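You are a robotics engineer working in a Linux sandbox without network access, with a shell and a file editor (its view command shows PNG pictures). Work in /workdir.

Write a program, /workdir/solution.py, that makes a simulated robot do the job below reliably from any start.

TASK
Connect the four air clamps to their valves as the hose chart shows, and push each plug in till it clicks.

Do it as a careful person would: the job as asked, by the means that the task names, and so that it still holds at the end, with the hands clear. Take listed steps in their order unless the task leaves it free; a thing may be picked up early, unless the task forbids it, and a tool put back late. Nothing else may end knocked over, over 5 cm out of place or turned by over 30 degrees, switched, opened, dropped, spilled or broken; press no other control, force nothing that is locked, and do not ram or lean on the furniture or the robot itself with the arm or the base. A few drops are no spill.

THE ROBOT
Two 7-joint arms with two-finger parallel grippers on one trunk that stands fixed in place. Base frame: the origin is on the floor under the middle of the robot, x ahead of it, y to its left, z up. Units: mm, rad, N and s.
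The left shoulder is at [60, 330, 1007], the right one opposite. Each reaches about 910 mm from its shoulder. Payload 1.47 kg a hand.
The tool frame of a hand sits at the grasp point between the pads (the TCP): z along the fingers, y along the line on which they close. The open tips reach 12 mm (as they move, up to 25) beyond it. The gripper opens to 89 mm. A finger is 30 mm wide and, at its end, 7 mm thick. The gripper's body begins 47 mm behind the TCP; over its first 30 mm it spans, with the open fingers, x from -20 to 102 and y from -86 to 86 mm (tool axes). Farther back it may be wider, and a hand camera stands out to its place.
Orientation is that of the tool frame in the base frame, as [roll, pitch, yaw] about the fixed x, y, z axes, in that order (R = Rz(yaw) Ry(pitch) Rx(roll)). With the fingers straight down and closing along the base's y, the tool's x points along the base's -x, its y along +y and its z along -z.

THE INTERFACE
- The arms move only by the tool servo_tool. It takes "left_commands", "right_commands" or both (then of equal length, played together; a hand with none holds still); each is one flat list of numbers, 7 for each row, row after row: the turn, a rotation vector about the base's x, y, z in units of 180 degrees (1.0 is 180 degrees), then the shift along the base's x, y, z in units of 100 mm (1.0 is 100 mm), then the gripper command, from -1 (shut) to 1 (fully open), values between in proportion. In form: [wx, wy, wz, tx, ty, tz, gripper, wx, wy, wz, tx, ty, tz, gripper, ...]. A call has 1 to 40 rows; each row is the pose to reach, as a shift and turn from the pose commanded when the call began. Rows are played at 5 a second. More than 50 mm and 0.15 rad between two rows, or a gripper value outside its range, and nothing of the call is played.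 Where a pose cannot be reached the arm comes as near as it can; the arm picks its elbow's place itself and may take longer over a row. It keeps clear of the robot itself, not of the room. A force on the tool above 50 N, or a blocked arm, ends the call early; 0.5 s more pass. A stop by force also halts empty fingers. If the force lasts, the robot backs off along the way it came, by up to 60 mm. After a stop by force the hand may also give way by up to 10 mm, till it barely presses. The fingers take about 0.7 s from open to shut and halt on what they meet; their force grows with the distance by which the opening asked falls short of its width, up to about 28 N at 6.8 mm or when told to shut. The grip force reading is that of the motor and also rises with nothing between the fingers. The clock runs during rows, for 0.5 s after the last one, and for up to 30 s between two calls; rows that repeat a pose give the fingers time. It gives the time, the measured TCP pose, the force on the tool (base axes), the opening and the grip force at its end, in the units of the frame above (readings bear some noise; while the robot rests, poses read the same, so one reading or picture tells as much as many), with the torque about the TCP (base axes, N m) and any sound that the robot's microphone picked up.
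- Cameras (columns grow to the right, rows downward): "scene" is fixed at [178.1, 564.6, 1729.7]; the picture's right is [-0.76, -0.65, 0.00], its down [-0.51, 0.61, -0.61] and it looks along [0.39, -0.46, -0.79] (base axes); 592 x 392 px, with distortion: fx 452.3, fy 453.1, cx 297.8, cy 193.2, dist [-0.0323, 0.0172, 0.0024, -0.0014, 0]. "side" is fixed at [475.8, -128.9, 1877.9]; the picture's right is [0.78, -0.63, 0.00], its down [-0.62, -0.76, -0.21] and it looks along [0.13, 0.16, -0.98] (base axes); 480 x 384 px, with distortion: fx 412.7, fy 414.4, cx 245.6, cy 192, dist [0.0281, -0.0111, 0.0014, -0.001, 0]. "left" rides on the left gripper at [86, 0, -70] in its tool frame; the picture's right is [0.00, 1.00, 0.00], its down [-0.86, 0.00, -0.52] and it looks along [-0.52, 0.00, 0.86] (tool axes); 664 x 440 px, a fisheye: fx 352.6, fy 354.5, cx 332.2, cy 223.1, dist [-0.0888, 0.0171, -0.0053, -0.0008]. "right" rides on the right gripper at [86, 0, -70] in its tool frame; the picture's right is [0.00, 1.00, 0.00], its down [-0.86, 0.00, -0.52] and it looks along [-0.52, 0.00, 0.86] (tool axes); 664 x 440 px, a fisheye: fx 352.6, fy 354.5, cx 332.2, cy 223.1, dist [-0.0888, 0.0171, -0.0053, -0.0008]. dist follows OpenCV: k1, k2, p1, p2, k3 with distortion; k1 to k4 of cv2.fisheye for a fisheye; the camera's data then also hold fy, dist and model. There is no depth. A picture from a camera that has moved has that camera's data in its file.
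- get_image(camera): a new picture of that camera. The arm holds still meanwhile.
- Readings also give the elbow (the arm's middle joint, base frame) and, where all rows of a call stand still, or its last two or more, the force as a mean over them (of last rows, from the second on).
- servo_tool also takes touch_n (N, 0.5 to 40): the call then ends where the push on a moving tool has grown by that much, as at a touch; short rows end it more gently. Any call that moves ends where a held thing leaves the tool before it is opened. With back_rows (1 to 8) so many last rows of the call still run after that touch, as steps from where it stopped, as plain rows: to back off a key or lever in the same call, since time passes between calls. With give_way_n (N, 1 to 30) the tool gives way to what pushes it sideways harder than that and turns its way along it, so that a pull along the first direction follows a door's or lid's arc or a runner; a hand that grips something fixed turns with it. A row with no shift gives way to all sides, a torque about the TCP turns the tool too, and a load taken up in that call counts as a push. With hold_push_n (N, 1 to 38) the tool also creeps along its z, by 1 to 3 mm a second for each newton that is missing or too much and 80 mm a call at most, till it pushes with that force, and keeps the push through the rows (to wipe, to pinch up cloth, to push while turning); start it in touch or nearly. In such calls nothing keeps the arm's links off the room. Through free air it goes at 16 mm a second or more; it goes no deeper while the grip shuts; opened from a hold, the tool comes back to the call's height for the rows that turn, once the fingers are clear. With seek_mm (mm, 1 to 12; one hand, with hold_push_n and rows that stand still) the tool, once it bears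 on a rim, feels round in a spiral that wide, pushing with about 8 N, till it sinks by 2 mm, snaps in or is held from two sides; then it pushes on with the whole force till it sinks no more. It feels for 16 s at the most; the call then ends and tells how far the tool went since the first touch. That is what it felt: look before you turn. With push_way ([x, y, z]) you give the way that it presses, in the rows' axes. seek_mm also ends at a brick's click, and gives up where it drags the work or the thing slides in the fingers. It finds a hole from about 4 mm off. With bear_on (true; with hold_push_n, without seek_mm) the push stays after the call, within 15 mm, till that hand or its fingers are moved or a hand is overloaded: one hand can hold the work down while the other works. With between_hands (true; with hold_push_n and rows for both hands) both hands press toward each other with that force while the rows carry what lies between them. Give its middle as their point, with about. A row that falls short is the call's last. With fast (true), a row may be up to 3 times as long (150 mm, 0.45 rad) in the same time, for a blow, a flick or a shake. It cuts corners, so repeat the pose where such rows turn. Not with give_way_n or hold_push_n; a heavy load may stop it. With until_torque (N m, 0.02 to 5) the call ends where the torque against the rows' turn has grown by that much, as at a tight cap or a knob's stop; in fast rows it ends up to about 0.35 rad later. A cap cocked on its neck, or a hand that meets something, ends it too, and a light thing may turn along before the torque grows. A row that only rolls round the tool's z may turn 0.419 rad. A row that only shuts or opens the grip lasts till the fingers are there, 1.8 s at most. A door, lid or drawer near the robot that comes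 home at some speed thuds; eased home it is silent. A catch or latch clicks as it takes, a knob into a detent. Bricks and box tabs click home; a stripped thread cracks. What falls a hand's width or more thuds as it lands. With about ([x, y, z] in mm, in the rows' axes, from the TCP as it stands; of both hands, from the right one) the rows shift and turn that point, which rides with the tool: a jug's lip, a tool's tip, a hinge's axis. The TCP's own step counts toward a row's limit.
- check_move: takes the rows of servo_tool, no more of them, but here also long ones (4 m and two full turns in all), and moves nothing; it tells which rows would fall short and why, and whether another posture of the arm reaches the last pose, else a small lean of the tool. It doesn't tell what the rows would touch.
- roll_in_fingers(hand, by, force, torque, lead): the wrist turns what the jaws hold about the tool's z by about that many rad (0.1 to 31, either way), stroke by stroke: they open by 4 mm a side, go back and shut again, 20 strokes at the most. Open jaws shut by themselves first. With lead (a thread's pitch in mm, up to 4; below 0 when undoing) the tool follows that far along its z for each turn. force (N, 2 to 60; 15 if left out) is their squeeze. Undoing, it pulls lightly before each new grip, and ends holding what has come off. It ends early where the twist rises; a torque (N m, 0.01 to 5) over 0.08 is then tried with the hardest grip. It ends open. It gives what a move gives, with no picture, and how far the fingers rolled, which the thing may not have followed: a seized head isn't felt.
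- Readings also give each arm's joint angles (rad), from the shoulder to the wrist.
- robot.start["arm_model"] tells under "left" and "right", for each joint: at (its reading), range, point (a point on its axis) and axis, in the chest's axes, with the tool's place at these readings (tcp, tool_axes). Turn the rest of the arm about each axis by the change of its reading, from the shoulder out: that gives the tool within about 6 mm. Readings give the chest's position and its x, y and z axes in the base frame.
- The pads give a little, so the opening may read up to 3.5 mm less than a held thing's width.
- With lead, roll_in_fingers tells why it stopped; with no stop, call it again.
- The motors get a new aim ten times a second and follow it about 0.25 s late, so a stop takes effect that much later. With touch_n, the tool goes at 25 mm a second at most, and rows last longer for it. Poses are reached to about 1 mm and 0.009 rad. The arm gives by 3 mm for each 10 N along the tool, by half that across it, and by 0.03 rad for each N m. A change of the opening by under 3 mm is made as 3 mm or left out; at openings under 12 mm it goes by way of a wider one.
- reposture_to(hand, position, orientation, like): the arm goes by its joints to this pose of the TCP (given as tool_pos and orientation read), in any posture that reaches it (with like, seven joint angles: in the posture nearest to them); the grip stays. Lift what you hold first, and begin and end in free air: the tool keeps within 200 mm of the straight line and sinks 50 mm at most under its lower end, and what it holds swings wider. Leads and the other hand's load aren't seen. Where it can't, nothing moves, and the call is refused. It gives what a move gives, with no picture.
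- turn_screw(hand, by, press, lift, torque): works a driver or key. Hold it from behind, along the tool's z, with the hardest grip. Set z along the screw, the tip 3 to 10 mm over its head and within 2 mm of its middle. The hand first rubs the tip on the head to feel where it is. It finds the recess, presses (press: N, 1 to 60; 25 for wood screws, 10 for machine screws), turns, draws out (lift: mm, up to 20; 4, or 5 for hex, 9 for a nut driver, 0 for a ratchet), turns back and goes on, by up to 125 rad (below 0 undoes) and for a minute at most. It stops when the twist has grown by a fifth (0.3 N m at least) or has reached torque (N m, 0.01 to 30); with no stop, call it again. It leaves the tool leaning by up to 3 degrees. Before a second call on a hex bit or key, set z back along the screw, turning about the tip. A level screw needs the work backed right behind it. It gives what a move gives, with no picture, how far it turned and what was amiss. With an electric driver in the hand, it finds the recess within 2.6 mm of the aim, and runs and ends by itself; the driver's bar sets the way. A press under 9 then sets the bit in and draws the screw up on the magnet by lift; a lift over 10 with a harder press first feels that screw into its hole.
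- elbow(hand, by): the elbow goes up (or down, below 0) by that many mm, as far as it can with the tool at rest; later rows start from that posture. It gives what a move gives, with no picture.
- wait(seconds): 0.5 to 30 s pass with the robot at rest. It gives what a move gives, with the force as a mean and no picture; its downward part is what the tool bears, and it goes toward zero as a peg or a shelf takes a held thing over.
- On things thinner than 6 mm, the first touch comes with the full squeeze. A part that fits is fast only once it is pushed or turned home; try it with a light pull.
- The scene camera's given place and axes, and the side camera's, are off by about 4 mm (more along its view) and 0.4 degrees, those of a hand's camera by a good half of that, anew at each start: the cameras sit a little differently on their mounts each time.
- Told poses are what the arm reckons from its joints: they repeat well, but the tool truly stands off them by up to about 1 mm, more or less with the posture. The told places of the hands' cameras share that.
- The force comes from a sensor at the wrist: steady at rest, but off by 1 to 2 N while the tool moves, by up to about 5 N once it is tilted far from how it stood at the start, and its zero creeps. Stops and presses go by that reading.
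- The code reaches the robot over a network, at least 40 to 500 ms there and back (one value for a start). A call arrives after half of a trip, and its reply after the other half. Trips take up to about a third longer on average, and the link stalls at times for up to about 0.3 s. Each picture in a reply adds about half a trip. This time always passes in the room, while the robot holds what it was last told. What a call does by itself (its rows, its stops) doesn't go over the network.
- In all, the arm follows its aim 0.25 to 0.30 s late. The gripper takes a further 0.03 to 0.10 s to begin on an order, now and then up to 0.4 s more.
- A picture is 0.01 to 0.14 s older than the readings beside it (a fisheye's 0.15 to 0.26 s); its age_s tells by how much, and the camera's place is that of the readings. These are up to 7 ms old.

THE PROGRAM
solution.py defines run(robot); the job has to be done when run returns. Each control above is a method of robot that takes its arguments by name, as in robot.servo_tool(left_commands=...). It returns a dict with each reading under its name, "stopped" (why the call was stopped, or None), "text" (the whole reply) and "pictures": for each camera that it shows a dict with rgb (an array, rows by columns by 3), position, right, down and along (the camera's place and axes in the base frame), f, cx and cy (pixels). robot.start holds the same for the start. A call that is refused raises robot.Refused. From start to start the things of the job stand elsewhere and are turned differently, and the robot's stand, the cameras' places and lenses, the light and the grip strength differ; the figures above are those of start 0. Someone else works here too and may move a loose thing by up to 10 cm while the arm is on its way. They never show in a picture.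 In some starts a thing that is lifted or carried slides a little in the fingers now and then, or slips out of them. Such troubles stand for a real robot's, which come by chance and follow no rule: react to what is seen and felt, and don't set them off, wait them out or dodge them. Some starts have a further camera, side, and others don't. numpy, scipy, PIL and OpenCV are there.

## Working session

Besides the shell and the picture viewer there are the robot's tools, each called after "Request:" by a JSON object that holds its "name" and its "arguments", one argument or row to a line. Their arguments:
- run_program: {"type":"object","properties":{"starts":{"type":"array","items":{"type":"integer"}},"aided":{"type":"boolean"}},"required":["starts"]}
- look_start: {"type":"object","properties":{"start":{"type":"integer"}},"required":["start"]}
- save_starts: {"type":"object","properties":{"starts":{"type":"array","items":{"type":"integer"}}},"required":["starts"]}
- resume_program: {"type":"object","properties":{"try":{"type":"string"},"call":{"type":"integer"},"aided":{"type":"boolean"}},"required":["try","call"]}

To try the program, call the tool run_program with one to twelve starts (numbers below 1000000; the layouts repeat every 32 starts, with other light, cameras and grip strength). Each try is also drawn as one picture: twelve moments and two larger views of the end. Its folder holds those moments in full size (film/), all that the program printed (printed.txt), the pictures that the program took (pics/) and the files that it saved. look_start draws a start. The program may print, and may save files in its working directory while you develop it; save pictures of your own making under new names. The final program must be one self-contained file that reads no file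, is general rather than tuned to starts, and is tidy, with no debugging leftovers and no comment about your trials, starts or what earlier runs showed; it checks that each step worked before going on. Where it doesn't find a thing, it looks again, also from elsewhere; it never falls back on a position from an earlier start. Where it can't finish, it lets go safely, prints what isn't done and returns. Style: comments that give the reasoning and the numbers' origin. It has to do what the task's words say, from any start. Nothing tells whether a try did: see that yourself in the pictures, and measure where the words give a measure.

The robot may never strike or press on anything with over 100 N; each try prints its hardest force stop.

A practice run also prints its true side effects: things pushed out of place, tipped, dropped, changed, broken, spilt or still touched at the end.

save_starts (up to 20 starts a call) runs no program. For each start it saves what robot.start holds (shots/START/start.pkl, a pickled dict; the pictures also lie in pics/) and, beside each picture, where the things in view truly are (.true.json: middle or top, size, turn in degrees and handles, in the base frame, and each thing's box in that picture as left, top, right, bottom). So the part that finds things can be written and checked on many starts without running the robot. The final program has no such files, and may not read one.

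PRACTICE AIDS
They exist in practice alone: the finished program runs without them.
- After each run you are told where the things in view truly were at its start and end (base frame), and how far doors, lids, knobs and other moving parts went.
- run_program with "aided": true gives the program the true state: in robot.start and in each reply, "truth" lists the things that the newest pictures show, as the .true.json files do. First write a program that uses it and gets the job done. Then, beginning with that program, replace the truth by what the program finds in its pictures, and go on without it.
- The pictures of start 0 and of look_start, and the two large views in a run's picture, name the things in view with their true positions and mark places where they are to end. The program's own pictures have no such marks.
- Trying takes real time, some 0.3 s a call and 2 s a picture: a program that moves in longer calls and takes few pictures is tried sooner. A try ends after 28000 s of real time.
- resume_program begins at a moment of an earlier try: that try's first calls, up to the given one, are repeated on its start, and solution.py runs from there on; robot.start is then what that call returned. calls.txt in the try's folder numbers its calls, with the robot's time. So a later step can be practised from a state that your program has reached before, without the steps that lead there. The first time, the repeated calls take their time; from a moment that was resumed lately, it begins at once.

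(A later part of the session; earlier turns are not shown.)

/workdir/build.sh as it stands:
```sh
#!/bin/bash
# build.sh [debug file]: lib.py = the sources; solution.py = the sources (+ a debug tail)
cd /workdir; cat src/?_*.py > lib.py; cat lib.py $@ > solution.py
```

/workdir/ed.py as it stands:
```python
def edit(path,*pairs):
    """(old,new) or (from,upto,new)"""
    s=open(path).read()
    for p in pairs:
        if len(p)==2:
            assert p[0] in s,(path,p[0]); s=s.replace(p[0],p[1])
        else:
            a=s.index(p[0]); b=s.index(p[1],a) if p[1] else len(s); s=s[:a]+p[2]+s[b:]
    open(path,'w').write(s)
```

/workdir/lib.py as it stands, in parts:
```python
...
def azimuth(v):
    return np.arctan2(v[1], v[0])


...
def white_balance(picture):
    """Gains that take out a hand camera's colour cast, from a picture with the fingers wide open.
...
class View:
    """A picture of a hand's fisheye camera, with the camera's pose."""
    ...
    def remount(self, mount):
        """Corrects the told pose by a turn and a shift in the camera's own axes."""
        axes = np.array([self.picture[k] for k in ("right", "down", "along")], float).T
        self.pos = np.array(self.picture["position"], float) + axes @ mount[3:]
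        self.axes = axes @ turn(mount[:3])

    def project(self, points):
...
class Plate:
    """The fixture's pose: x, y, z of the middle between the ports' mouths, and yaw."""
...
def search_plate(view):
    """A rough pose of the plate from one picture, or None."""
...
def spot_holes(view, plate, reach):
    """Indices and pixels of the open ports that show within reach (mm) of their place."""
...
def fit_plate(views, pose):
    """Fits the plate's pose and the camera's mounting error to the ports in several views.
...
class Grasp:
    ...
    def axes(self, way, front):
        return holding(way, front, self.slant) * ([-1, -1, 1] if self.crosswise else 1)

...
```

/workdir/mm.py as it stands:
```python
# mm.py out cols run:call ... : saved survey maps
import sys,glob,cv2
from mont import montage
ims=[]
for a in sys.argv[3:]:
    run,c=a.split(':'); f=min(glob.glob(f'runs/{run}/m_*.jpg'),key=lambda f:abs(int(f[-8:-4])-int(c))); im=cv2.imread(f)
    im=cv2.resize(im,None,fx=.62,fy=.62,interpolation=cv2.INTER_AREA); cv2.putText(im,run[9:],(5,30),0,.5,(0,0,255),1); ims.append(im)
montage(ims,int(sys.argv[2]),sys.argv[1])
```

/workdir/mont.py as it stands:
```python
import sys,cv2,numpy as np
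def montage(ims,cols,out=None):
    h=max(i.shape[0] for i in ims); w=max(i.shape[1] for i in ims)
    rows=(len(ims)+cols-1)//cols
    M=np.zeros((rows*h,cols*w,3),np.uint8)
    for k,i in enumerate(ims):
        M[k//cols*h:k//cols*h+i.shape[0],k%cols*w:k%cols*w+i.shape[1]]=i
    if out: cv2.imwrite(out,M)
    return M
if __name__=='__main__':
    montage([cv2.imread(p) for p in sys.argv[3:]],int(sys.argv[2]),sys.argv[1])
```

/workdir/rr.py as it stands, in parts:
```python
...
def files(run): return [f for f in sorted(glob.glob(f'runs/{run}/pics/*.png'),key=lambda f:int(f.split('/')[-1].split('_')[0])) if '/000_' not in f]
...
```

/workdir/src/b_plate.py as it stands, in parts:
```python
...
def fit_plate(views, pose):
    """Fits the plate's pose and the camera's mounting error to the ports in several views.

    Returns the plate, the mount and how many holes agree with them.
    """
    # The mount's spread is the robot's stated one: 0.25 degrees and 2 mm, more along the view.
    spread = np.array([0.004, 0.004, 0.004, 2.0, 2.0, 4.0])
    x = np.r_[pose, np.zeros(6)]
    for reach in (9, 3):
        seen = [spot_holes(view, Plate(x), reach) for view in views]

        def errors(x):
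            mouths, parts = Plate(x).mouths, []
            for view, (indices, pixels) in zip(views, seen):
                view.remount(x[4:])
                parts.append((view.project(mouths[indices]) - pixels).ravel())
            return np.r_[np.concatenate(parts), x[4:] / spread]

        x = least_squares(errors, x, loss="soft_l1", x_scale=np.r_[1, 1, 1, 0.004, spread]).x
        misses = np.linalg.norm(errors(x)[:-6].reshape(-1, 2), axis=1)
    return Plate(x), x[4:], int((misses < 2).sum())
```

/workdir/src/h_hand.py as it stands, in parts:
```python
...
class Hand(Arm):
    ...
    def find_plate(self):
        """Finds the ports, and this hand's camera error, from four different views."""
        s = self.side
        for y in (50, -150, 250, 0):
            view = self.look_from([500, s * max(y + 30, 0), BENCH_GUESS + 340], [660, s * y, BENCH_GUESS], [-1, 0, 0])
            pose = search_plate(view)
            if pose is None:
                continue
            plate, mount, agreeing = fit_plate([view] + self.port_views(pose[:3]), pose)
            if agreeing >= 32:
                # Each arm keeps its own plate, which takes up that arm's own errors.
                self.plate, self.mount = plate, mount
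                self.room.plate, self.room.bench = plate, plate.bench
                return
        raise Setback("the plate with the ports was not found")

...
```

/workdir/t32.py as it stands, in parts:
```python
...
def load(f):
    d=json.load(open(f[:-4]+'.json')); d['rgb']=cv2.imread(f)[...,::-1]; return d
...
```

```bash
cd /workdir; for r in 216 198 199; do echo == $r; python3 lg.py 041_start$r | cut -c1-170 | head -45; done
```

```text
== 216

  76 #51 B r u133 >C4y/35f160 rg rg y(613,-204,105|0.76) 
 171 #112 F r t11 >V2y/35 -3.0/-25 x x x x [blocked#199] -0.9/2 rg !shut 0.0 mm t
 336 #224 F r y(848,17,126|0.44) V2y- TOW
 377 #242 F r >V2y/35 rg y(607,-298,-62|0.73) 
 469 #298 B r >C4b/35s-10f160 rg b(840,-106,74|0.65) 
 553 #349 F r >V2b/40f167 rg rg b(589,-260,-134|0.75) 
 675 #424 B l t7 !shut 0.0 mm t
 705 #445 B l t6 !shut 0.0 mm t
 737 #466 B l t4 !shut 0.0 mm t
 768 #488 B l t5 !shut 0.0 mm t
 829 #530 B l t2 !shut 0.0 mm t
 860 #552 B l t5 !shut 0.0 mm t
 920 #594 B l t4 !shut 0.0 mm t
 950 #616 B l t3 !shut 0.0 mm t
 981 #637 B l t9 !shut 0.0 mm t
1011 #658 B l t5 !shut 0.0 mm t
1042 #680 B l t4 !shut 0.0 mm t
1073 #701 B l t2 !shut 0.0 mm t
1102 #722 B l t3 !shut 0.0 mm t
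1134 #744 B l t8 !shut 0.0 mm t
1164 #765 B l t3 !shut 0.0 mm t
1194 #786 B l t9 !shut 0.0 mm t
1225 #808 B l t3 !shut 0.0 mm t
1255 #829 B l t5 !shut 0.0 mm t
1285 #850 B l t4 !shut 0.0 mm t
1316 #872 B l t3 !shut 0.0 mm t
1346 #893 B l t4 !shut 0.0 mm t
1377 #914 B l t9 !shut 0.0 mm t
== 198

  71 #47 B r u131 >C4y/35f160 rg y(603,-245,111|0.78) 
 158 #100 F r t14 >V2y/35 -10.4/-33 [force#118] !right arm fell short of a pose (stoppe
 233 #130 F r >V2y/35 rg y(593,-281,-83|0.88) 
 338 #191 B r >C4b/35 -5.0/-26 x rg b(675,-325,35|0.83) 
 435 #251 F r >V2b/40 rg b(649,-255,-110|0.81) 
 539 #310 B l >C1y/35 rg rg rg y(696,253,-103|0.73) 
 659 #386 F l >V3y/40 rg y(685,320,105|0.66) 
 760 #443 B l >C1b/35 -5.5/7 rg rg rg b(606,321,-88|0.84) 
 881 #521 F l >V3b/35 -0.9/8 rg 0.8/8 rg -0.2/8 rg NOTHOME rg b(635,359,117|0.74) 
1103 #661 B l u131 b(851,178,-106|0.84) V1b@93- TOW
1140 #678 B l u152 t12 >V1b/35f215 rg b(644,272,-114|0.92) 
1228 #731 F l u116 >C2b/45 rg b(619,286,124|0.82) 
1323 #784 B l u191 y(668,272,114|0.67) V1y@93- TOW
1364 #802 B l >V1y/35f193 ?/-22 rg y(707,328,-46|0.73) 
1448 #854 F l fe=None !se's second plug is not in sight
1461 #863 F l fe=None UNPLUG [pop#872] >V1y/35f200 rg
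1561 #921 F l c0.84 u53 y(715,203,31|0.54) C2y- UNPLUG [pop#927] >V1y/35f200 rg
1647 #970 F l c0.73 u47 y(708,204,33|0.44) C2y- UNPLUG [pop#976] >V1y/35f193 rg
1733 #1020 F l fe=None !se's second plug is not in sight
1746 #1029 F l fe=None UNPLUG [pop#1038] >V1y/35f200 rg
1842 #1082 F l fe=None !se's second plug is not in sight
1855 #1091 F l fe=None UNPLUG [pop#1100] >V1y/35f200 ?/13 rg
1953 #1149 F l fe=None !se's second plug is not in sight
1966 #1158 F l fe=None UNPLUG [pop#1167] >V1y/35f193 x ?/13 rg
2077 #1226 F l fe=None !se's second plug is not in sight
2092 #1235 F l fe=None UNPLUG [pop#1244] >V1y/35f200 x ?/12 rg rg
2214 #1311 F l fe=None !se's second plug is not in sight
2227 #1320 F l fe=None UNPLUG [pop#1329] >V1y/35f200 rg
2319 #1372 F l fe=None !se's second plug is not in sight
2332 #1381 F l fe=None UNPLUG [pop#1390] >V1y/35f193 rg
2424 #1433 F l fe=None !se's second plug is not in sight
2437 #1442 F l fe=None UNPLUG [pop#1451] >V1y/35f200 2.8/-19 rg
2532 #1496 F l fe=None !se's second plug is not in sight
2545 #1505 F l fe=None UNPLUG [pop#1514] >V1y/35f200 x ?/12 rg
2658 #1573 F l fe=None !se's second plug is not in sight
2671 #1582 F l fe=None UNPLUG [pop#1591] >V1y/35f193 rg
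2763 #1633 F l fe=None !se's second plug is not in sight
2776 #1642 F l fe=None UNPLUG [pop#1651] >V1y/35f200 x ?/12 rg
== 199

  94 #51 B l t1 >C1y/35 x x -4.5/2 rg !shut 0.0 mm t
 201 #118 B l >C1b/35f200 rg rg rg b(565,141,-80|0.82) 
 334 #202 F l >V3b/40f193 rg b(589,219,129|0.78) 
 440 #262 B l y(814,128,-90|0.88) C1y@103- TOW
 474 #279 B l >C1y/35f200 rg rg rg y(800,138,-38|0.63) 
 609 #363 F l y(611,163,134|0.78) V3y- TOW
 646 #380 F l y(652,170,145|0.75) V3y- TOW
 678 #397 F l c0.99 y(606,165,136|0.63) V3y- UNPLUG [pop#403] >C1y/35 rg
 764 #445 F l y(605,172,158|0.77) V3y- TOW
 802 #462 F l >V3y/40s-40 3.3/-19 rg y(618,172,148|0.78) 
 909 #522 B r >C4b/35 rg rg rg b(672,-398,84|0.77) 
1028 #594 F r >V2b/35 rg b(641,-426,-115|0.82) 
1136 #653 B r >C4y/35 rg rg rg y(756,-414,67|0.68) 
1256 #726 F r t4 >V2y/35 -5.0/7 rg rg y(682,-432,-105|0.76) 
1374 #793 B r >V4b/35s-30f167 6.0/-16 rg rg b(844,-399,83|0.84) 
1482 #859 F r >C3b/35s20 rg b(707,-408,-122|0.67) 
1580 #912 B r c0.97 y(569,-392,117|0.79) V4y@-98- TOW
1611 #929 B r >V4y/35f167 rg rg rg y(548,-402,143|0.76) 
1738 #1009 F r t8 >C3y/35s10 rg y(713,-452,-105|0.82) 
1837 #1062 B l y(673,155,133|0.64) V1y@103- TOW [pop#1069] CHK(11,0.3)
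1902 #1093 F l UNPLUG !left arm fell short of a pose (None)
1927 #1108 F l UNPLUG [pop#1115] >C1y/35 [pop#1116] 2.8/-19 rg CHK(9,0.6)
2038 #1170 F l y(646,97,85|0.77) V3y- TOW
2076 #1187 F l c0.32 >V3y/40s-40 -3.0/-25 [blocked#1221] -0.2/4 rg [blocked#1247] -1.7/7 rg y(589,140,103|0.88) 
2235 #1284 B r !ose was found within reach and with ro
```

```bash
cd /workdir && python3 mm.py v/a.png 3 041_start216:424 041_start216:445 041_start216:914; awk '/#424 > begin/,/#445 > begin/' runs/041_start216/log.txt | cut -c1-170; ls runs/041_start216/c_04*
```

```text
 675.1 #424 > begin l . ((C1b V3b) (C1y V3y))
 675.1 #424 plugs (y(859,319,-107|0.90) y(822,330,-107|0.87) y(679,254,-85|0.81) y(641,251,-86|0.80) b(734,264,-84|0.76) b(552,265,-84|0.68) b(590,271,-82|0.66) b(771,268
 675.1 #424 < hoses = ((b(734,264,-84|0.76) b(771,268,-80|0.56)) (b(552,265,-84|0.68) b(590,271,-82|0.66)))
 675.1 #424 < hoses = ((y(859,319,-107|0.90) y(822,330,-107|0.87)) (y(679,254,-85|0.81) y(641,251,-86|0.80)))
 675.1 #424 clutter 0.00 u 345
 675.1 #424 > pick 
 678.4 #425     repos 0 [706.7 287.1 944.7] F [0.1 1.  0.2] w 88.8 q [-0.2  0.7 -0.   1.3  1.   1.4 -2. ]   
 680.0 #426     servo 3 [706.5 285.7 842.9] F [ 0.3  0.9 -0.4] w 88.8 q [-0.2  0.9 -0.   1.3  1.   1.3 -2.2]   
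 681.5 #428 plugs (y(639,254,-87|0.76) b(732,267,-84|0.75) y(678,257,-87|0.72) y(636,283,116|0.31) y(635,291,120|0.29) y(633,302,130|0.27))
 683.4 #429     servo 2 [646.1 280.6 842.6] F [0.1 1.3 0. ] w 88.8 q [-0.2  0.7 -0.   1.6  1.   1.3 -2.3]   
 684.8 #431 plugs (y(640,254,-86|0.86) y(679,256,-86|0.81))
 684.8 #431 < inspect  = y(678,257,-86|0.81)t7
 687.1 #432     servo 2 [646.4 280.6 842.4] F [0.  1.4 0. ] w 19.6 q [-0.2  0.7 -0.   1.6  1.   1.3 -2.3]   
 688.8 #433     servo 4 [678.6 254.3 789.3] F [-0.4  1.   0.1] w 19.6 q [-0.1  0.8 -0.   1.5  1.   1.1 -2.2]   
 690.4 #434     servo 4 [678.3 254.8 777.2] F [-0.3  1.4  0. ] w 19.6 q [-0.1  0.8 -0.   1.5  1.   1.1 -2.2]   
 692.0 #435     servo 2 [678.6 254.7 778.7] F [-0.2  1.4  3.1] w 0.0 q [-0.1  0.8 -0.   1.5  1.   1.1 -2.2]   
 692.0 #435 ! pick the fingers shut to 0.0 mm, which is not the plug alone
 692.0 #435 ! bring the fingers shut to 0.0 mm, which is not the plug alone
 692.0 #435 ! begin the fingers shut to 0.0 mm, which is not the plug alone
 692.0 #435 PRINT trying again: the fingers shut to 0.0 mm, which is not the plug alone
 693.5 #436     servo 2 [677.9 254.6 776.9] F [-0.3  1.   0. ] w 20.0 q [-0.1  0.9 -0.   1.5  1.   1.1 -2.2]   
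 695.4 #437     servo 5 [677.6 254.8 947.3] F [ 0.   1.3 -0.3] w 20.0 q [-0.1  0.6 -0.   1.5  0.9  1.3 -2. ]   
 697.0 #438     repos 0 [629.8 425.6 971.3] F [0.  1.  0.7] w 20.0 q [ 0.2  0.2 -0.5  1.8  0.4  1.  -2. ]   
 698.0 #439     servo 1 [629.9 425.6 971.1] F [-0.1  0.8  0.5] w 20.0 q [ 0.2  0.2 -0.5  1.8  0.4  1.  -2. ]   
 699.9 #440     servo 2 [629.5 425.6 971.2] F [0.2 0.9 0.2] w 88.8 q [ 0.2  0.2 -0.5  1.8  0.4  1.  -2. ]   
 703.9 #443     servo 6 [637.4 357.1 943.2] F [-0.4  1.2 -0.1] w 88.8 q [-0.1  0.5 -0.3  1.7  1.   1.4 -2.4]   
 705.2 #445 > begin l . ((C1b V3b) (C1y V3y))
runs/041_start216/c_0428.jpg
runs/041_start216/c_0431.jpg
runs/041_start216/c_0449.jpg
runs/041_start216/c_0452.jpg
runs/041_start216/c_0471.jpg
runs/041_start216/c_0474.jpg
runs/041_start216/c_0492.jpg
runs/041_start216/c_0495.jpg
```

View /workdir/v/a.png

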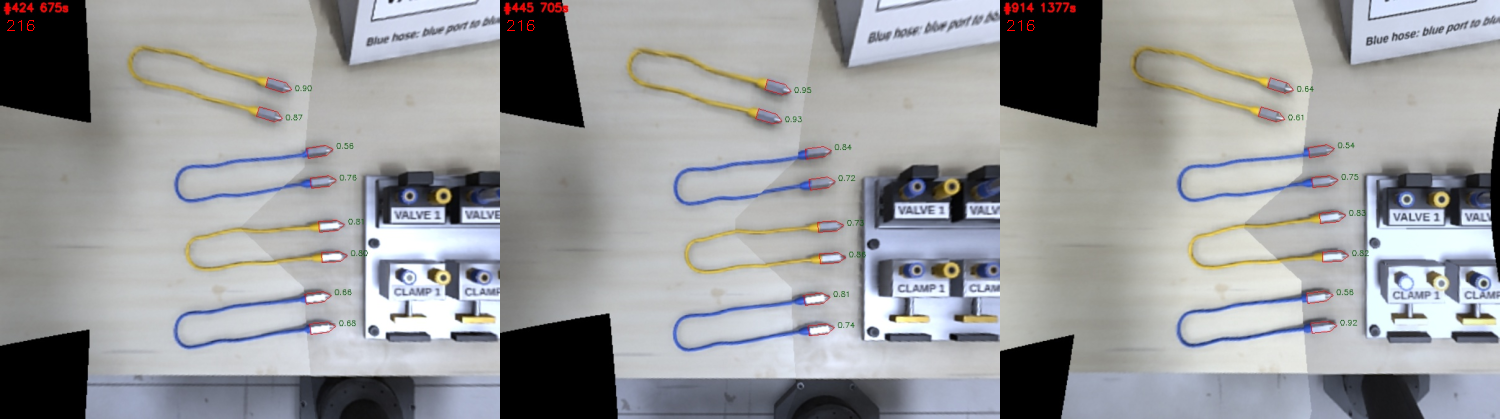

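```bash
cd /workdir && cat rr.py | head -60; sed -n 1,62p runs/041_start216/log.txt | cut -c1-150; ls runs/041_start216/pics | head -30 | tr '\n' ' '
```

```text
# offline helpers for runs
import glob,json,re,numpy as np,cv2
from geo import load
import lib
from lib import *
np.set_printoptions(precision=2,suppress=True,linewidth=170)
def files(run): return [f for f in sorted(glob.glob(f'runs/{run}/pics/*.png'),key=lambda f:int(f.split('/')[-1].split('_')[0])) if '/000_' not in f]
def bycall(run):
    c=[int(l.split()[0]) for l in open(f'runs/{run}/calls.txt') if 'get_image' in l]
    return dict(zip(c,files(run)))
def calib(run,h):
    P=[load(f) for f in [f for f in files(run) if h in f][:4]]; V=[View(p,gains=white_balance(P[0])) for p in P]
    pl,m,n=fit_plate(V,search_plate(V[0])); return pl,m
_cal={}
def survey(run,call):
    B=bycall(run); cs=sorted(B); call=max(c for c in cs if c<=call); f=B[call]; f0=B[cs[cs.index(call)-1]]; h='left' if 'left' in f else 'right'
    if (run,h) not in _cal: _cal[run,h]=calib(run,h)
    pl,m=_cal[run,h]; c=pl.centre; s=1 if h=='left' else -1
    return Map([View(load(x),m) for x in (f0,f)],pl,(c[0]-220,c[0]+300),sorted([c[1],c[1]+620*s]))
def draw(m,k=1.):
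    im=np.uint8(np.clip(m.rgb*1.2,0,255))[...,::-1].copy(); im=cv2.resize(im,None,fx=k,fy=k,interpolation=cv2.INTER_CUBIC)[::-1,::-1].copy(); H,W=im.shape[:2]
    def px(p): g=((np.asarray(p)[:2]-m.grid.origin)/m.grid.step+.5)*k; return (int(round(W-g[1]-.5)),int(round(H-g[0]-.5)))
    return im,px
   0.0 #0 > park 
   2.8 #1     repos 0 [ 380.2 -520.  1080.4] F [ 0.   0.  -0.1] w 88.8 q [ 0.1 -0.4 -0.5  2.1 -0.2  1.4 -1.9]   
   3.8 #2     servo 1 [ 379.7 -520.3 1079.4] F [-0.5 -1.  -0.1] w 88.8 q [ 0.1 -0.4 -0.5  2.1 -0.2  1.4 -1.9]   
   3.8 #2 > find_plate 
   5.7 #3     repos 0 [ 578.2   72.3 1001.3] F [-0.2 -0.1 -0.1] w 88.8 q [ 0.5  0.4 -0.1  1.4  0.2  1.4 -2.8]   
   6.8 #4     servo 1 [ 578.5   74.2 1001.6] F [-0.4 -0.6 -0.3] w 88.8 q [ 0.5  0.4 -0.1  1.4  0.2  1.4 -2.8]   
  10.6 #7     repos 0 [624.1  72.8 952.5] F [ 0.1  0.2 -0.2] w 88.8 q [ 0.4  0.5 -0.1  1.5  0.5  1.2 -2.6]   
  11.7 #8     servo 1 [625.3  74.6 945.4] F [-0.4  0.1 -0.3] w 88.8 q [ 0.3  0.5 -0.1  1.5  0.5  1.1 -2.6]   
  15.1 #11     repos 0 [643.3 115.3 945.8] F [-0.1  0.4  0. ] w 88.8 q [ 0.2  0.4 -0.1  1.7  1.   1.1 -2.1]   
  16.1 #12     servo 1 [643.8 115.4 943.9] F [-0.1  0.8 -0.4] w 88.8 q [ 0.2  0.4 -0.1  1.7  1.   1.1 -2.1]   
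  22.0 #15     repos 0 [629.3  36.2 951.5] F [-0.3  0.4  0.5] w 88.8 q [ 0.8  0.3 -0.3  1.9 -0.2  0.5  0.7]   
  23.1 #16     servo 1 [630.   35.7 950.3] F [0.2 0.2 0.4] w 88.8 q [ 0.8  0.3 -0.3  1.9 -0.2  0.5  0.7]   
  24.4 #18 > park 
  26.2 #19     servo 1 [629.7  35.8 962.2] F [0.6 0.4 0.6] w 88.8 q [ 0.8  0.3 -0.3  1.9 -0.2  0.5  0.7]   
  30.2 #20     repos 0 [ 380.1  520.2 1079.6] F [-0.4  0.  -0.3] w 88.8 q [ 0.1 -0.4 -0.5  2.1 -0.2  1.4 -1.9]   
  31.2 #21     servo 1 [ 380.1  520.2 1079.6] F [-0.3 -0.1 -0.2] w 88.8 q [ 0.1 -0.4 -0.5  2.1 -0.2  1.4 -1.9]   
  31.2 #21 > find_plate 
  33.2 #22     repos 0 [ 578.3  -71.1 1001.5] F [ 0.2  0.3 -0.2] w 88.8 q [ 0.5  0.4 -0.1  1.4  0.2  1.4 -2.8]   
  34.2 #23     servo 1 [ 578.3  -75.1 1001.6] F [-0.1  0.3  0.3] w 88.8 q [ 0.5  0.4 -0.1  1.4  0.2  1.4 -2.8]   
  38.4 #26     repos 0 [626.4 -53.  960.6] F [0.1 0.1 0. ] w 88.8 q [ 0.3  0.5 -0.   1.5  0.7  1.2 -2.8]   
  39.5 #27     servo 1 [627.1 -53.3 947.2] F [0.1 0.  0.1] w 88.8 q [ 0.3  0.5 -0.   1.5  0.7  1.2 -2.8]   
  42.4 #30     servo 1 [626.2 -53.3 960. ] F [-0.1  0.1 -0.2] w 88.8 q [ 0.3  0.5 -0.   1.5  0.7  1.2 -2.8]   
  44.2 #31     repos 0 [646.7 -95.3 954. ] F [ 0.5  0.1 -0.1] w 88.8 q [ 0.1  0.5 -0.   1.7  1.2  1.2 -2.2]   
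  45.2 #32     servo 1 [646.4 -93.7 943.5] F [ 0.4 -0.4  0.2] w 88.8 q [ 0.1  0.5 -0.   1.7  1.2  1.2 -2.2]   
  49.4 #35     repos 0 [ 592.9 -430.6 1194.1] F [-0.2  0.1 -0.1] w 88.8 q [ 0.1 -0.  -0.3  1.5  0.   1.3 -2.2]   
  53.5 #36     repos 0 [ 557.7 -112.6 1194.8] F [0.1 0.1 0.1] w 88.8 q [ 0.4  0.   0.   1.5 -0.   1.3  0.6]   
  55.6 #37     repos 0 [632.4 -14.5 961.6] F [-0.2 -0.1  0. ] w 88.8 q [ 0.7  0.3 -0.2  1.9  0.   0.4  0.6]   
  56.6 #38     servo 1 [632.9 -14.  953.9] F [0.5 0.3 0.2] w 88.8 q [ 0.7  0.3 -0.2  1.9  0.   0.4  0.6]   
  57.9 #40 > read_chart 
  62.8 #41     repos 0 [ 647.8  -14.  1061.8] F [0.6 0.7 0.7] w 88.8 q [ 0.7  0.2 -0.1  1.8 -0.6  0.5 -2.3]   
  63.9 #42     servo 1 [ 647.2  -15.8 1061.9] F [0.2 0.5 0. ] w 88.8 q [ 0.7  0.2 -0.1  1.8 -0.6  0.5 -2.3]   
  65.2 #44 < read_chart  = (1 3 0 2)
  68.6 #45     repos 0 [ 688.2 -328.4 1004.2] F [0.1 0.2 0.2] w 88.8 q [ 0.1  0.6 -0.3  1.1  0.2  1.4 -1.7]   
  70.4 #46     servo 1 [ 687.  -330.  1004.3] F [-0.3  0.3  0. ] w 88.8 q [ 0.1  0.6 -0.3  1.2  0.2  1.4 -1.7]   
  74.2 #49     servo 5 [ 688.5 -270.6  971.6] F [ 0.  -0.1 -0.1] w 88.8 q [-0.1  0.6 -0.1  1.3  0.7  1.4 -1.9]   
  75.5 #51 > begin r . ((C4b V2b) (C4y V2y))
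  75.5 #51 plugs (b(666,-257,83|0.78) y(613,-204,105|0.76) y(583,-212,112|0.76) y(727,-254,87|0.76) y(766,-255,87|0.73) b(695,-239,90|0.72) b(804,-97,
  75.5 #51 < hoses = ((b(666,-257,83|0.78) b(695,-239,90|0.72)) (b(804,-97,75|0.63) b(841,-106,75|0.62)))
  75.5 #51 < hoses = ((y(613,-204,105|0.76) y(583,-212,112|0.76)) (y(727,-254,87|0.76) y(766,-255,87|0.73)))
  75.5 #51 clutter 0.00 u 133
  75.5 #51 > pick 
  79.1 #52     repos 0 [ 592.  -240.7  945.5] F [0.3 0.1 0.6] w 88.8 q [-0.   0.5 -0.2  1.6  0.9  1.6 -2.3]   
  80.5 #53     servo 3 [ 592.  -240.7  832.3] F [0.  0.1 0.2] w 88.8 q [-0.   0.7 -0.2  1.6  0.9  1.5 -2.4]   
  81.8 #55 plugs (y(614,-204,103|0.81) y(583,-211,111|0.70) b(666,-257,88|0.43))
  83.7 #56     servo 2 [ 649.9 -225.2  832.5] F [ 0.  -0.3  1. ] w 88.8 q [-0.1  0.9 -0.1  1.3  0.9  1.5 -2.3]   
  85.0 #58 plugs (y(582,-211,111|0.82) y(613,-204,105|0.75) b(666,-256,82|0.38) y(591,-242,131|0.23))
  85.0 #58 < inspect  = y(613,-204,104|0.76)
  87.4 #59     servo 2 [ 650.2 -224.9  832.4] F [0.1 0.1 0.1] w 19.6 q [-0.1  0.9 -0.1  1.3  0.9  1.5 -2.3]   
  89.0 #60     servo 4 [ 613.8 -203.3  778.1] F [0.1 0.  0.1] w 19.6 q [ 0.   0.9 -0.1  1.5  1.   1.4 -2.4]   
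  90.6 #61     servo 4 [ 612.9 -203.3  767. ] F [-0.5 -0.2  2.7] w 20.0 q [ 0.   0.9 -0.1  1.5  1.   1.4 -2.5]   
  92.3 #62     servo 2 [ 613.1 -203.3  767. ] F [1.4 0.1 2.6] w 13.2 q [ 0.   0.9 -0.1  1.5  1.   1.4 -2.5]   
  92.3 #62 < pick  = G[y(613,-204,104|0.76) 35]
  92.3 #62 errand C4y front 160 slant 35 skew 0
 101.3 #63     servo 40 [ 604.3 -100.1  862.9] F [-0.4  0.4 -0.1] w 12.8 q [ 0.6  0.4 -0.1  2.  -0.9  0.5 -1.5]   
 102.3 #64     servo 1 [604.2 -99.9 848.1] F [ 0.2  0.4 -0.3] w 12.8 q [ 0.6  0.4 -0.1  2.  -1.   0.5 -1.5]   
 103.6 #66 < sight = -0.4/-22.9
 110.3 #67     servo 27 [604.1 -99.3 825.9] F [-0.2  0.  -0.2] w 12.8 q [ 0.6  0.4 -0.2  2.  -1.   0.4 -1.4]   
 111.3 #68     servo 1 [604.5 -99.8 829.5] F [ 0.  -0.1 -0.4] w 12.8 q [ 0.6  0.4 -0.2  2.  -1.   0.4 -1.4]   
 112.7 #69     servo 3 [604.4 -99.9 827.5] F [ 0.   0.3 -0.2] w 12.8 q [ 0.6  0.4 -0.2  2.  -1.   0.5 -1.4]   
 113.8 #70     servo 1 [604.5 -99.8 825.5] F [-0.2  0.5  0.1] w 12.8 q [ 0.6  0.4 -0.2  2.  -1.   0.5 -1.4]   
 114.8 #71     servo 1 [ 604.6 -100.2  824. ] F [-0.1 -0.7  1. ] w 12.8 q [ 0.6  0.4 -0.2  2.  -1.   0.5 -1.4]   
 115.9 #72     servo 1 [ 604.4 -100.3  823.4] F [-1.8 -2.3  3.4] w 12.8 q [ 0.6  0.4 -0.2  2.  -1.   0.5 -1.4]   
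000_left.json 000_left.png 000_right.json 000_right.png 000_scene.json 000_scene.png 000_side.json 000_side.png 007_left.json 007_left.png 012_left.json 012_left.png 017_left.json 017_left.png 022_left.json 022_left.png 031_right.json 031_right.png 036_right.json 036_right.png 042_right.json 042_right.png 049_right.json 049_right.png 054_right.json 054_right.png 059_right.json 059_right.png 063_right.json 063_right.png 
```

```bash
cd /workdir && cat > t39.py <<'E'
from rr import *
import sys
for run in sorted(glob.glob('runs/041_*')+glob.glob('runs/036_*')+glob.glob('runs/034_*')):
    run=run[5:]; o=run
    for h in ('left','right'):
        try:
            P=[load(f) for f in [f for f in files(run) if h in f][:4]]; V=[View(p,gains=white_balance(P[0])) for p in P]
            pl,m,n=fit_plate(V,search_plate(V[0])); o+=' | %s z%.1f n%d m%s'%(pl.centre[:2].round(1),pl.centre[2],n,m[3:].round(1))
        except Exception as e: o+=' | fail'
    print(o)
E
python3 t39.py; awk '/#424 > begin/,0' runs/041_start216/log.txt | grep "w 0.0 q" | cut -c1-90 | head -8;  grep -B1 "< pick" runs/041_start21[69]/log.txt | grep servo | cut -c1-110
```

```text
034_start100 | [668.6 -20. ] z794.0 n63 m[-0.6 -2.5  5. ] | [669.6 -20.6] z793.6 n62 m[1.  1.9 0.8]
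034_start101 | [668.5 -21.5] z794.1 n62 m[ 1.2 -1.3  0.5] | [667.2 -20.6] z793.8 n61 m[-0.2  1.9  2.9]
034_start103 | [ 669.5 -121. ] z794.9 n60 m[ 1.  -0.9  1.2] | [ 668.7 -120.2] z792.9 n61 m[-1.  -0.3  1.7]
034_start104 | [669.4  29.6] z794.4 n62 m[ 0.6 -0.7  0.3] | [666.8  28.9] z794.4 n63 m[-1.9 -1.  -2.6]
034_start105 | [668.4 -19.5] z794.2 n62 m[0.9 1.7 1.7] | [669.7 -21.5] z794.0 n63 m[ 1.9 -1.   0.6]
034_start120 | [667.9  31.2] z794.5 n62 m[-0.2  2.6  3. ] | [669.9  30.7] z793.6 n63 m[1.5 1.6 4. ]
034_start134 | [668.2  29.2] z794.6 n62 m[0.2 0.9 3.7] | [668.4  30.8] z793.6 n51 m[0.2 0.5 2.3]
034_start139 | [ 668.9 -120.5] z795.0 n60 m[-0.8  0.1  3.3] | [ 668.3 -120.2] z792.7 n61 m[-0.  -0.2 -2.8]
034_start96 | [667.8  80.3] z795.1 n61 m[ 0.7  1.5 -0.7] | [668.2  80.2] z793.7 n63 m[ 2.  -0.4 -7.7]
034_start97 | [668.6 -70. ] z794.9 n61 m[ 0.6  1.6 -2.4] | [669.2 -71. ] z793.3 n61 m[1.5 1.4 3.7]
034_start98 | [666.9 -70.5] z795.0 n62 m[ 0.9 -2.3 -5.9] | [666.6 -69.5] z794.9 n62 m[-0.2  0.3  0. ]
034_start99 | [668.1 -21. ] z795.1 n62 m[ 0.3 -0.7 -5.4] | [668.  -20.2] z793.6 n62 m[2.6 1.  1.7]
036_start1001 | [668.4 -19.7] z794.2 n63 m[-1.  -1.2  0.1] | [668.8 -19.5] z794.2 n63 m[ 0.1 -1.8 -2.4]
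036_start1007 | [668.1 -20.2] z794.2 n60 m[ 1.1 -0.7 -2.2] | [668.8 -20.6] z794.2 n61 m[-1.7  0.4  1.8]
036_start1011 | [668.4 -19.7] z794.4 n63 m[-0.1 -1.4  4. ] | [668.5 -19.4] z793.5 n62 m[ 1.6  2.1 -2.8]
036_start1014 | [669.1 -20.6] z794.4 n61 m[-0.1  0.  -1.9] | [668.5 -19.5] z794.2 n62 m[ 2.2  0.2 -2. ]
036_start1020 | [669. -20.] z794.1 n63 m[-0.9  0.3 -1.9] | [668.  -20.5] z793.3 n60 m[-3.   0.2 -2.4]
036_start134 | [668.2  29.3] z794.7 n62 m[0.1 0.7 3.7] | [668.7  30.7] z794.0 n62 m[0.  0.5 2.2]
036_start143 | [668.6 -19.9] z794.8 n63 m[-1.5  0.7 -1.3] | [668.9 -21. ] z793.2 n60 m[-0.3  0.5 -2.1]
036_start144 | [668.3 -20. ] z794.3 n62 m[ 0.7  0.9 -1.8] | [668.  -19.4] z793.4 n63 m[ 1.2 -1.2 -0.4]
036_start152 | [669.   29.7] z794.8 n61 m[ 1.5  0.6 -3.6] | [668.2  29.6] z793.8 n63 m[ 0.7  1.9 -1.1]
036_start155 | [669.6 -19.1] z795.1 n61 m[-1.8  1.1 -1. ] | [668.7 -20.7] z792.6 n61 m[-0.8  0.7  0.6]
036_start166 | [668.9  29.7] z793.6 n62 m[-1.5  0.5  0.8] | [667.9  28.5] z794.5 n63 m[ 0.3 -1.1  0.8]
036_start171 | [ 667.  -119.4] z795.5 n59 m[-1.2 -1.  -2.3] | [ 667.6 -121.3] z795.1 n61 m[-1.7  0.7 -2.9]
041_start192 | [667.9  79.8] z794.6 n62 m[1.3 1.  0.8] | [669.5  79.5] z792.8 n63 m[-1.3  1.7 -3.8]
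041_start194 | [668.4 -69.7] z794.7 n62 m[4.1 0.2 0.6] | [669.7 -70.1] z793.6 n60 m[ 1.9 -0.8 -0.4]
041_start197 | [669.4 -19.7] z792.6 n62 m[-1.1  0.4 -2.1] | [669.  -20.6] z793.8 n62 m[ 2.  -0.1 -3.3]
041_start198 | [667.2  29.3] z794.8 n62 m[-0.8 -1.5  0.9] | [669.   30.8] z792.8 n63 m[0.9 1.  4.8]
041_start199 | [ 669.  -119.6] z794.9 n61 m[ 0.5 -0.9  4.5] | [ 667.1 -122. ] z793.7 n62 m[ 0.1  0.8 -1.3]
041_start203 | [ 668.8 -120.7] z793.7 n59 m[ 0.3  0.1 -2. ] | [ 668.8 -120. ] z793.9 n61 m[ 1.1 -0.1  1.7]
041_start207 | [668.5 -20.1] z794.0 n61 m[0.2 1.9 0.6] | [668.6 -19. ] z794.1 n62 m[ 1.1 -1.6 -0.2]
041_start208 | [668.  -21.3] z794.8 n61 m[ 2.3 -2.1  0.4] | [668.3 -19.3] z793.1 n62 m[1.2 2.  3.4]
041_start209 | [667.3 -20.1] z794.3 n62 m[ 1.   1.  -2.2] | [668.8 -20.8] z794.4 n62 m[1.3 1.8 3.9]
041_start216 | [661.3  30.5] z803.8 n33 m[ 2.5 -0.  -9.4] | [667.9  31. ] z793.8 n62 m[ 0.7  0.9 -3.4]
041_start219 | [668.4 -20.4] z795.5 n62 m[ 1.2 -0.7  0.1] | [668.3 -19.9] z793.7 n62 m[ 0.2  2.  -3.3]
041_start222 | [669.  -70.5] z794.4 n61 m[ 1.1 -1.2 -1.9] | [667.6 -70.5] z794.0 n61 m[-0.5  0.5  2.9]
 692.0 #435     servo 2 [678.6 254.7 778.7] F [-0.2  1.4  3.1] w 0.0 q [-0.1  0.8 -0.   1.
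 723.6 #456     servo 2 [680.3 255.2 778.8] F [-0.1  1.6  2.7] w 0.0 q [-0.1  0.9 -0.   1.
 754.9 #478     servo 2 [682.5 255.4 778. ] F [-0.2  0.1  2.7] w 0.0 q [-0.1  0.9 -0.   1.
 786.0 #499     servo 2 [684.7 256.4 778.7] F [0.4 1.1 2.3] w 0.0 q [-0.1  0.9  0.   1.5  
 815.9 #520     servo 2 [683.7 255.7 778.4] F [0.3 1.1 2.4] w 0.0 q [-0.1  0.9 -0.   1.5  
 847.0 #542     servo 2 [681.4 256.8 778. ] F [0.2 1.6 2.4] w 0.0 q [-0.2  0.9 -0.   1.5  
 876.9 #563     servo 2 [683.5 256.8 778.5] F [-0.2  1.3  2.7] w 0.0 q [-0.1  0.9  0.   1.
 906.7 #584     servo 2 [685.6 255.3 778.4] F [0.  1.7 2.8] w 0.0 q [-0.1  0.9 -0.   1.5  
runs/041_start216/log.txt-  92.3 #62     servo 2 [ 613.1 -203.3  767. ] F [1.4 0.1 2.6] w 13.2 q [ 0.   0.9 -0
runs/041_start216/log.txt- 196.5 #125     servo 2 [ 590.8 -343.3  768.7] F [-0.4  0.4  0.4] w 12.8 q [ 0.6  0.
runs/041_start216/log.txt- 396.9 #253     servo 2 [ 607.8 -297.8  766.6] F [0.7 1.2 3. ] w 12.8 q [ 0.8  0.7 -
runs/041_start216/log.txt- 487.3 #309     servo 2 [ 839.1 -104.   767.4] F [0.1 0.9 2.6] w 13.2 q [ 0.1  1.4  
runs/041_start216/log.txt- 572.6 #360     servo 2 [ 587.1 -262.8  767.5] F [-0.2  1.2  3.8] w 12.8 q [ 0.5  1.
runs/041_start219/log.txt-  74.9 #60     servo 2 [690.4 223.6 768.3] F [-0.1 -0.3  0. ] w 12.8 q [-0.2  1.1  0
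runs/041_start219/log.txt- 178.0 #136     servo 2 [658.6 273.5 768.5] F [ 0.3 -0.6 -0.3] w 12.8 q [ 0.7  1.2 -
runs/041_start219/log.txt- 260.7 #194     servo 2 [598.  249.8 767.6] F [ 0.1 -0.7  0. ] w 12.8 q [-0.1  0.8 -
runs/041_start219/log.txt- 344.4 #254     servo 2 [641.6 311.  769.1] F [ 0.8 -0.8  0. ] w 12.8 q [ 0.5  1.2 -
runs/041_start219/log.txt- 425.4 #312     servo 2 [ 774.4 -268.5  766.6] F [-0.6 -0.2  0.6] w 13.2 q [-0.2  1.
runs/041_start219/log.txt- 534.4 #393     servo 2 [ 657.6 -344.7  767.9] F [-0.4 -0.7  1.3] w 13.2 q [ 0.5  1.
runs/041_start219/log.txt- 648.1 #467     servo 2 [ 645.8 -278.9  767.3] F [-0.1  0.1  0.4] w 12.4 q [-0.2  1.
runs/041_start219/log.txt- 758.1 #538     servo 2 [ 666.5 -307.9  766.5] F [ 0.  -0.4  1.1] w 13.2 q [ 0.7  1.
runs/041_start219/log.txt- 857.5 #611     servo 2 [ 616.8 -271.2  766.2] F [-0.4  0.   0.7] w 12.8 q [-0.1  0.
runs/041_start219/log.txt- 948.3 #676     servo 2 [ 594.7 -287.1  766.3] F [-1.6  0.2  3.1] w 12.4 q [ 0.2  0.
runs/041_start219/log.txt-1018.3 #728     servo 2 [ 698.5 -281.3  770.2] F [-2.8  1.1 14. ] w 12.0 q [ 0.3  0.
runs/041_start219/log.txt-1140.7 #809     servo 2 [ 709.5 -342.1  766.1] F [-0.9 -0.3  3.3] w 12.8 q [ 0.1  0.
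runs/041_start219/log.txt-1212.2 #861     servo 2 [ 731.7 -297.   767.4] F [-0.7 -0.9  3.4] w 12.8 q [-0.2  1.
runs/041_start219/log.txt-1326.9 #947     servo 2 [ 681.6 -350.   766.5] F [-0.3 -0.9  1.9] w 13.2 q [ 0.5  1.
runs/041_start219/log.txt-1436.8 #1030     servo 2 [868.6 246.3 770.1] F [ 1.6 -0.7  2.7] w 13.2 q [-0.1  1.3 
runs/041_start219/log.txt-1529.6 #1102     servo 2 [701.3 262.4 767.3] F [ 0.9 -0.3  0.3] w 12.8 q [ 0.3  0.9 
runs/041_start219/log.txt-1603.5 #1155     servo 2 [774.8 277.7 768.1] F [0.3 0.  2.4] w 13.2 q [-0.2  1.2  0.
runs/041_start219/log.txt-1691.1 #1223     servo 2 [723.6 311.6 766.8] F [1.  0.2 0.3] w 12.8 q [ 0.2  1.  -0.
```

```bash
cd /workdir && cat > t40.py <<'E'
from rr import *
import sys
run,h=sys.argv[1:3]
P=[load(f) for f in [f for f in files(run) if h in f][:4]]; V=[View(p,gains=white_balance(P[0])) for p in P]
pose=search_plate(V[0]); print(pose)
ims=[]
for v in V:
    im=np.uint8(np.clip(v.rgb,0,255))[...,::-1].copy()
    for p in v.project(Plate(pose).mouths): cv2.circle(im,tuple(np.rint(p).astype(int).tolist()),2,(0,0,255),-1)
    for p in spot_holes(v,Plate(pose),9)[1]: cv2.circle(im,tuple(np.rint(p).astype(int).tolist()),3,(0,255,0),1)
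    ims.append(im)
cv2.imwrite('v/a.png',np.vstack([np.hstack(ims[:2]),np.hstack(ims[2:])]))
for k in range(3):
    pl,m,n=fit_plate(V,pose); pose=np.r_[pl.centre,azimuth(pl.axes[:,0])]; print(pose,m,n)
E
python3 t40.py 041_start216 left
```

```text
[661.  30. 793.   0.]
[661.29  30.52 803.76  -0.  ] [-0.   -0.    0.    2.52 -0.05 -9.39] 33
[668.89  29.51 794.52   0.  ] [-0.    0.   -0.    0.82  2.9   1.67] 62
[668.89  29.51 794.52   0.  ] [-0.    0.   -0.    0.82  2.9   1.67] 62
```

View /workdir/v/a.png

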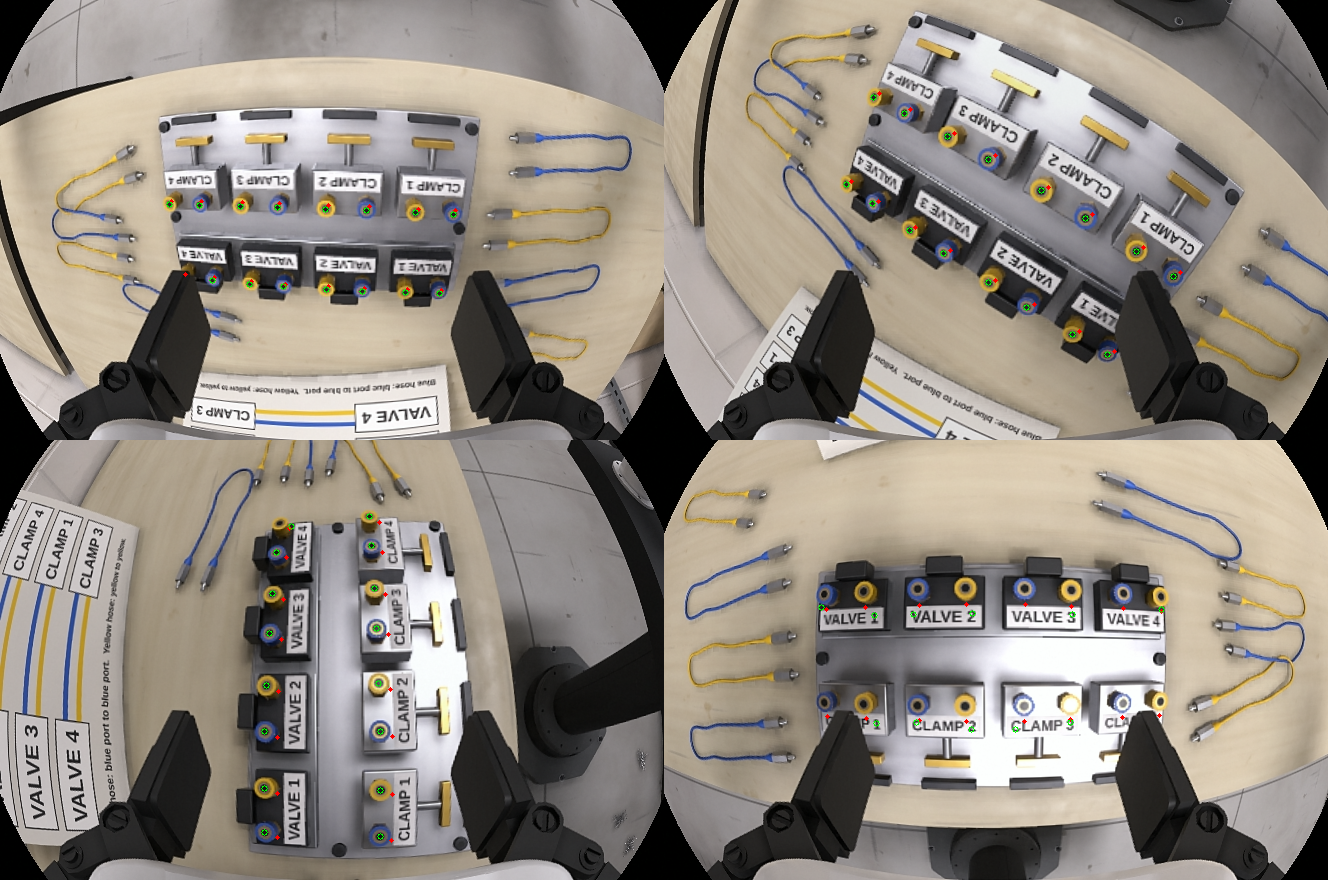

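```bash
cd /workdir && cat > e.py <<'E'
from ed import edit
edit('src/b_plate.py',("""    for reach in (9, 3):
        seen = [spot_holes(view, Plate(x), reach) for view in views]
""","""    # The hand turns round from view to view, which doubles the mount's error: so the views join one by one.
    for count, reach in ((1, 9), (2, 9), (3, 9), (4, 9), (4, 6), (4, 3)):
        seen = [spot_holes(view, Plate(x), reach) for view in views[:count]]
"""),("""            mouths, parts = Plate(x).mouths, []
            for view, (indices, pixels) in zip(views, seen):
                view.remount(x[4:])
                parts.append((view.project(mouths[indices]) - pixels).ravel())
            return np.r_[np.concatenate(parts), x[4:] / spread]
""","""            mouths = Plate(x).mouths
            for view in views:
                view.remount(x[4:])
            parts = [(view.project(mouths[indices]) - pixels).ravel() for view, (indices, pixels) in zip(views, seen)]
            return np.r_[np.concatenate(parts), x[4:] / spread]
"""),("to the ports in several views.","to the ports in four views."))
edit('src/h_hand.py',("""            if agreeing >= 32:
""","""            # Of the 64 holes, the fingers and glare hide only a few.
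            if agreeing >= 44:
"""))
E
PYTHONPATH=. python3 e.py; ./build.sh debug_tail.py; cat > t41.py <<'E'
from rr import *
from multiprocessing import Pool
def job(a):
    run,h,seed=a; rng=np.random.default_rng(seed)
    P=[dict(load(f)) for f in [f for f in files(run) if h in f][:4]]
    m=rng.normal(size=6)*[.004,.004,.004,2,2,3]*(seed>0)
    for p in P:
        v=View(p,m); p['position']=v.pos; p['right'],p['down'],p['along']=v.axes.T
    V=[View(p,gains=white_balance(P[0])) for p in P]
    pose=search_plate(V[0])
    if pose is None: return (run,h,seed,None,0)
    pl,mm,n=fit_plate(V,pose); return (run,h,seed,pl.centre.round(1),n)
runs=[r[5:] for r in sorted(glob.glob('runs/041_*')+glob.glob('runs/036_*')+glob.glob('runs/034_*'))]
A=[(r,h,s*(1+i*7+len(h))) for i,r in enumerate(runs) for h in ('left','right') for s in (0,1,1000)]
with Pool(4) as p: R=p.map(job,A)
print(np.sort([r[4] for r in R])[:20]); z=np.array([r[3][2] for r in R if r[3] is not None]); print(z.min(),z.max(),z.std())
for r in R:
    if r[4]<52 or abs(r[3][2]-794)>2 or abs(r[3][0]-668.5)>2.5: print(r)
E
nproc; time python3 t41.py
```

```text
2
[51 51 51 59 59 59 59 59 60 60 60 60 60 60 60 60 60 60 60 60]
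792.5 795.7 0.7011856446755298
('034_start134', 'right', 0, array([668.4,  30.8, 793.6]), 51)
('034_start134', 'right', 48, array([668.5,  31.9, 793.9]), 51)
('034_start134', 'right', 48000, array([668.7,  29.6, 793.5]), 51)
real	1m51.018s
user	3m10.563s
sys	0m24.714s
```

```bash
cd /workdir && python3 mm.py v/a.png 3 041_start198:661 041_start198:678 041_start198:731 041_start198:784 041_start198:802 041_start198:854 041_start198:921 041_start198:1020 041_start198:1373
```

```text
(no output)
```

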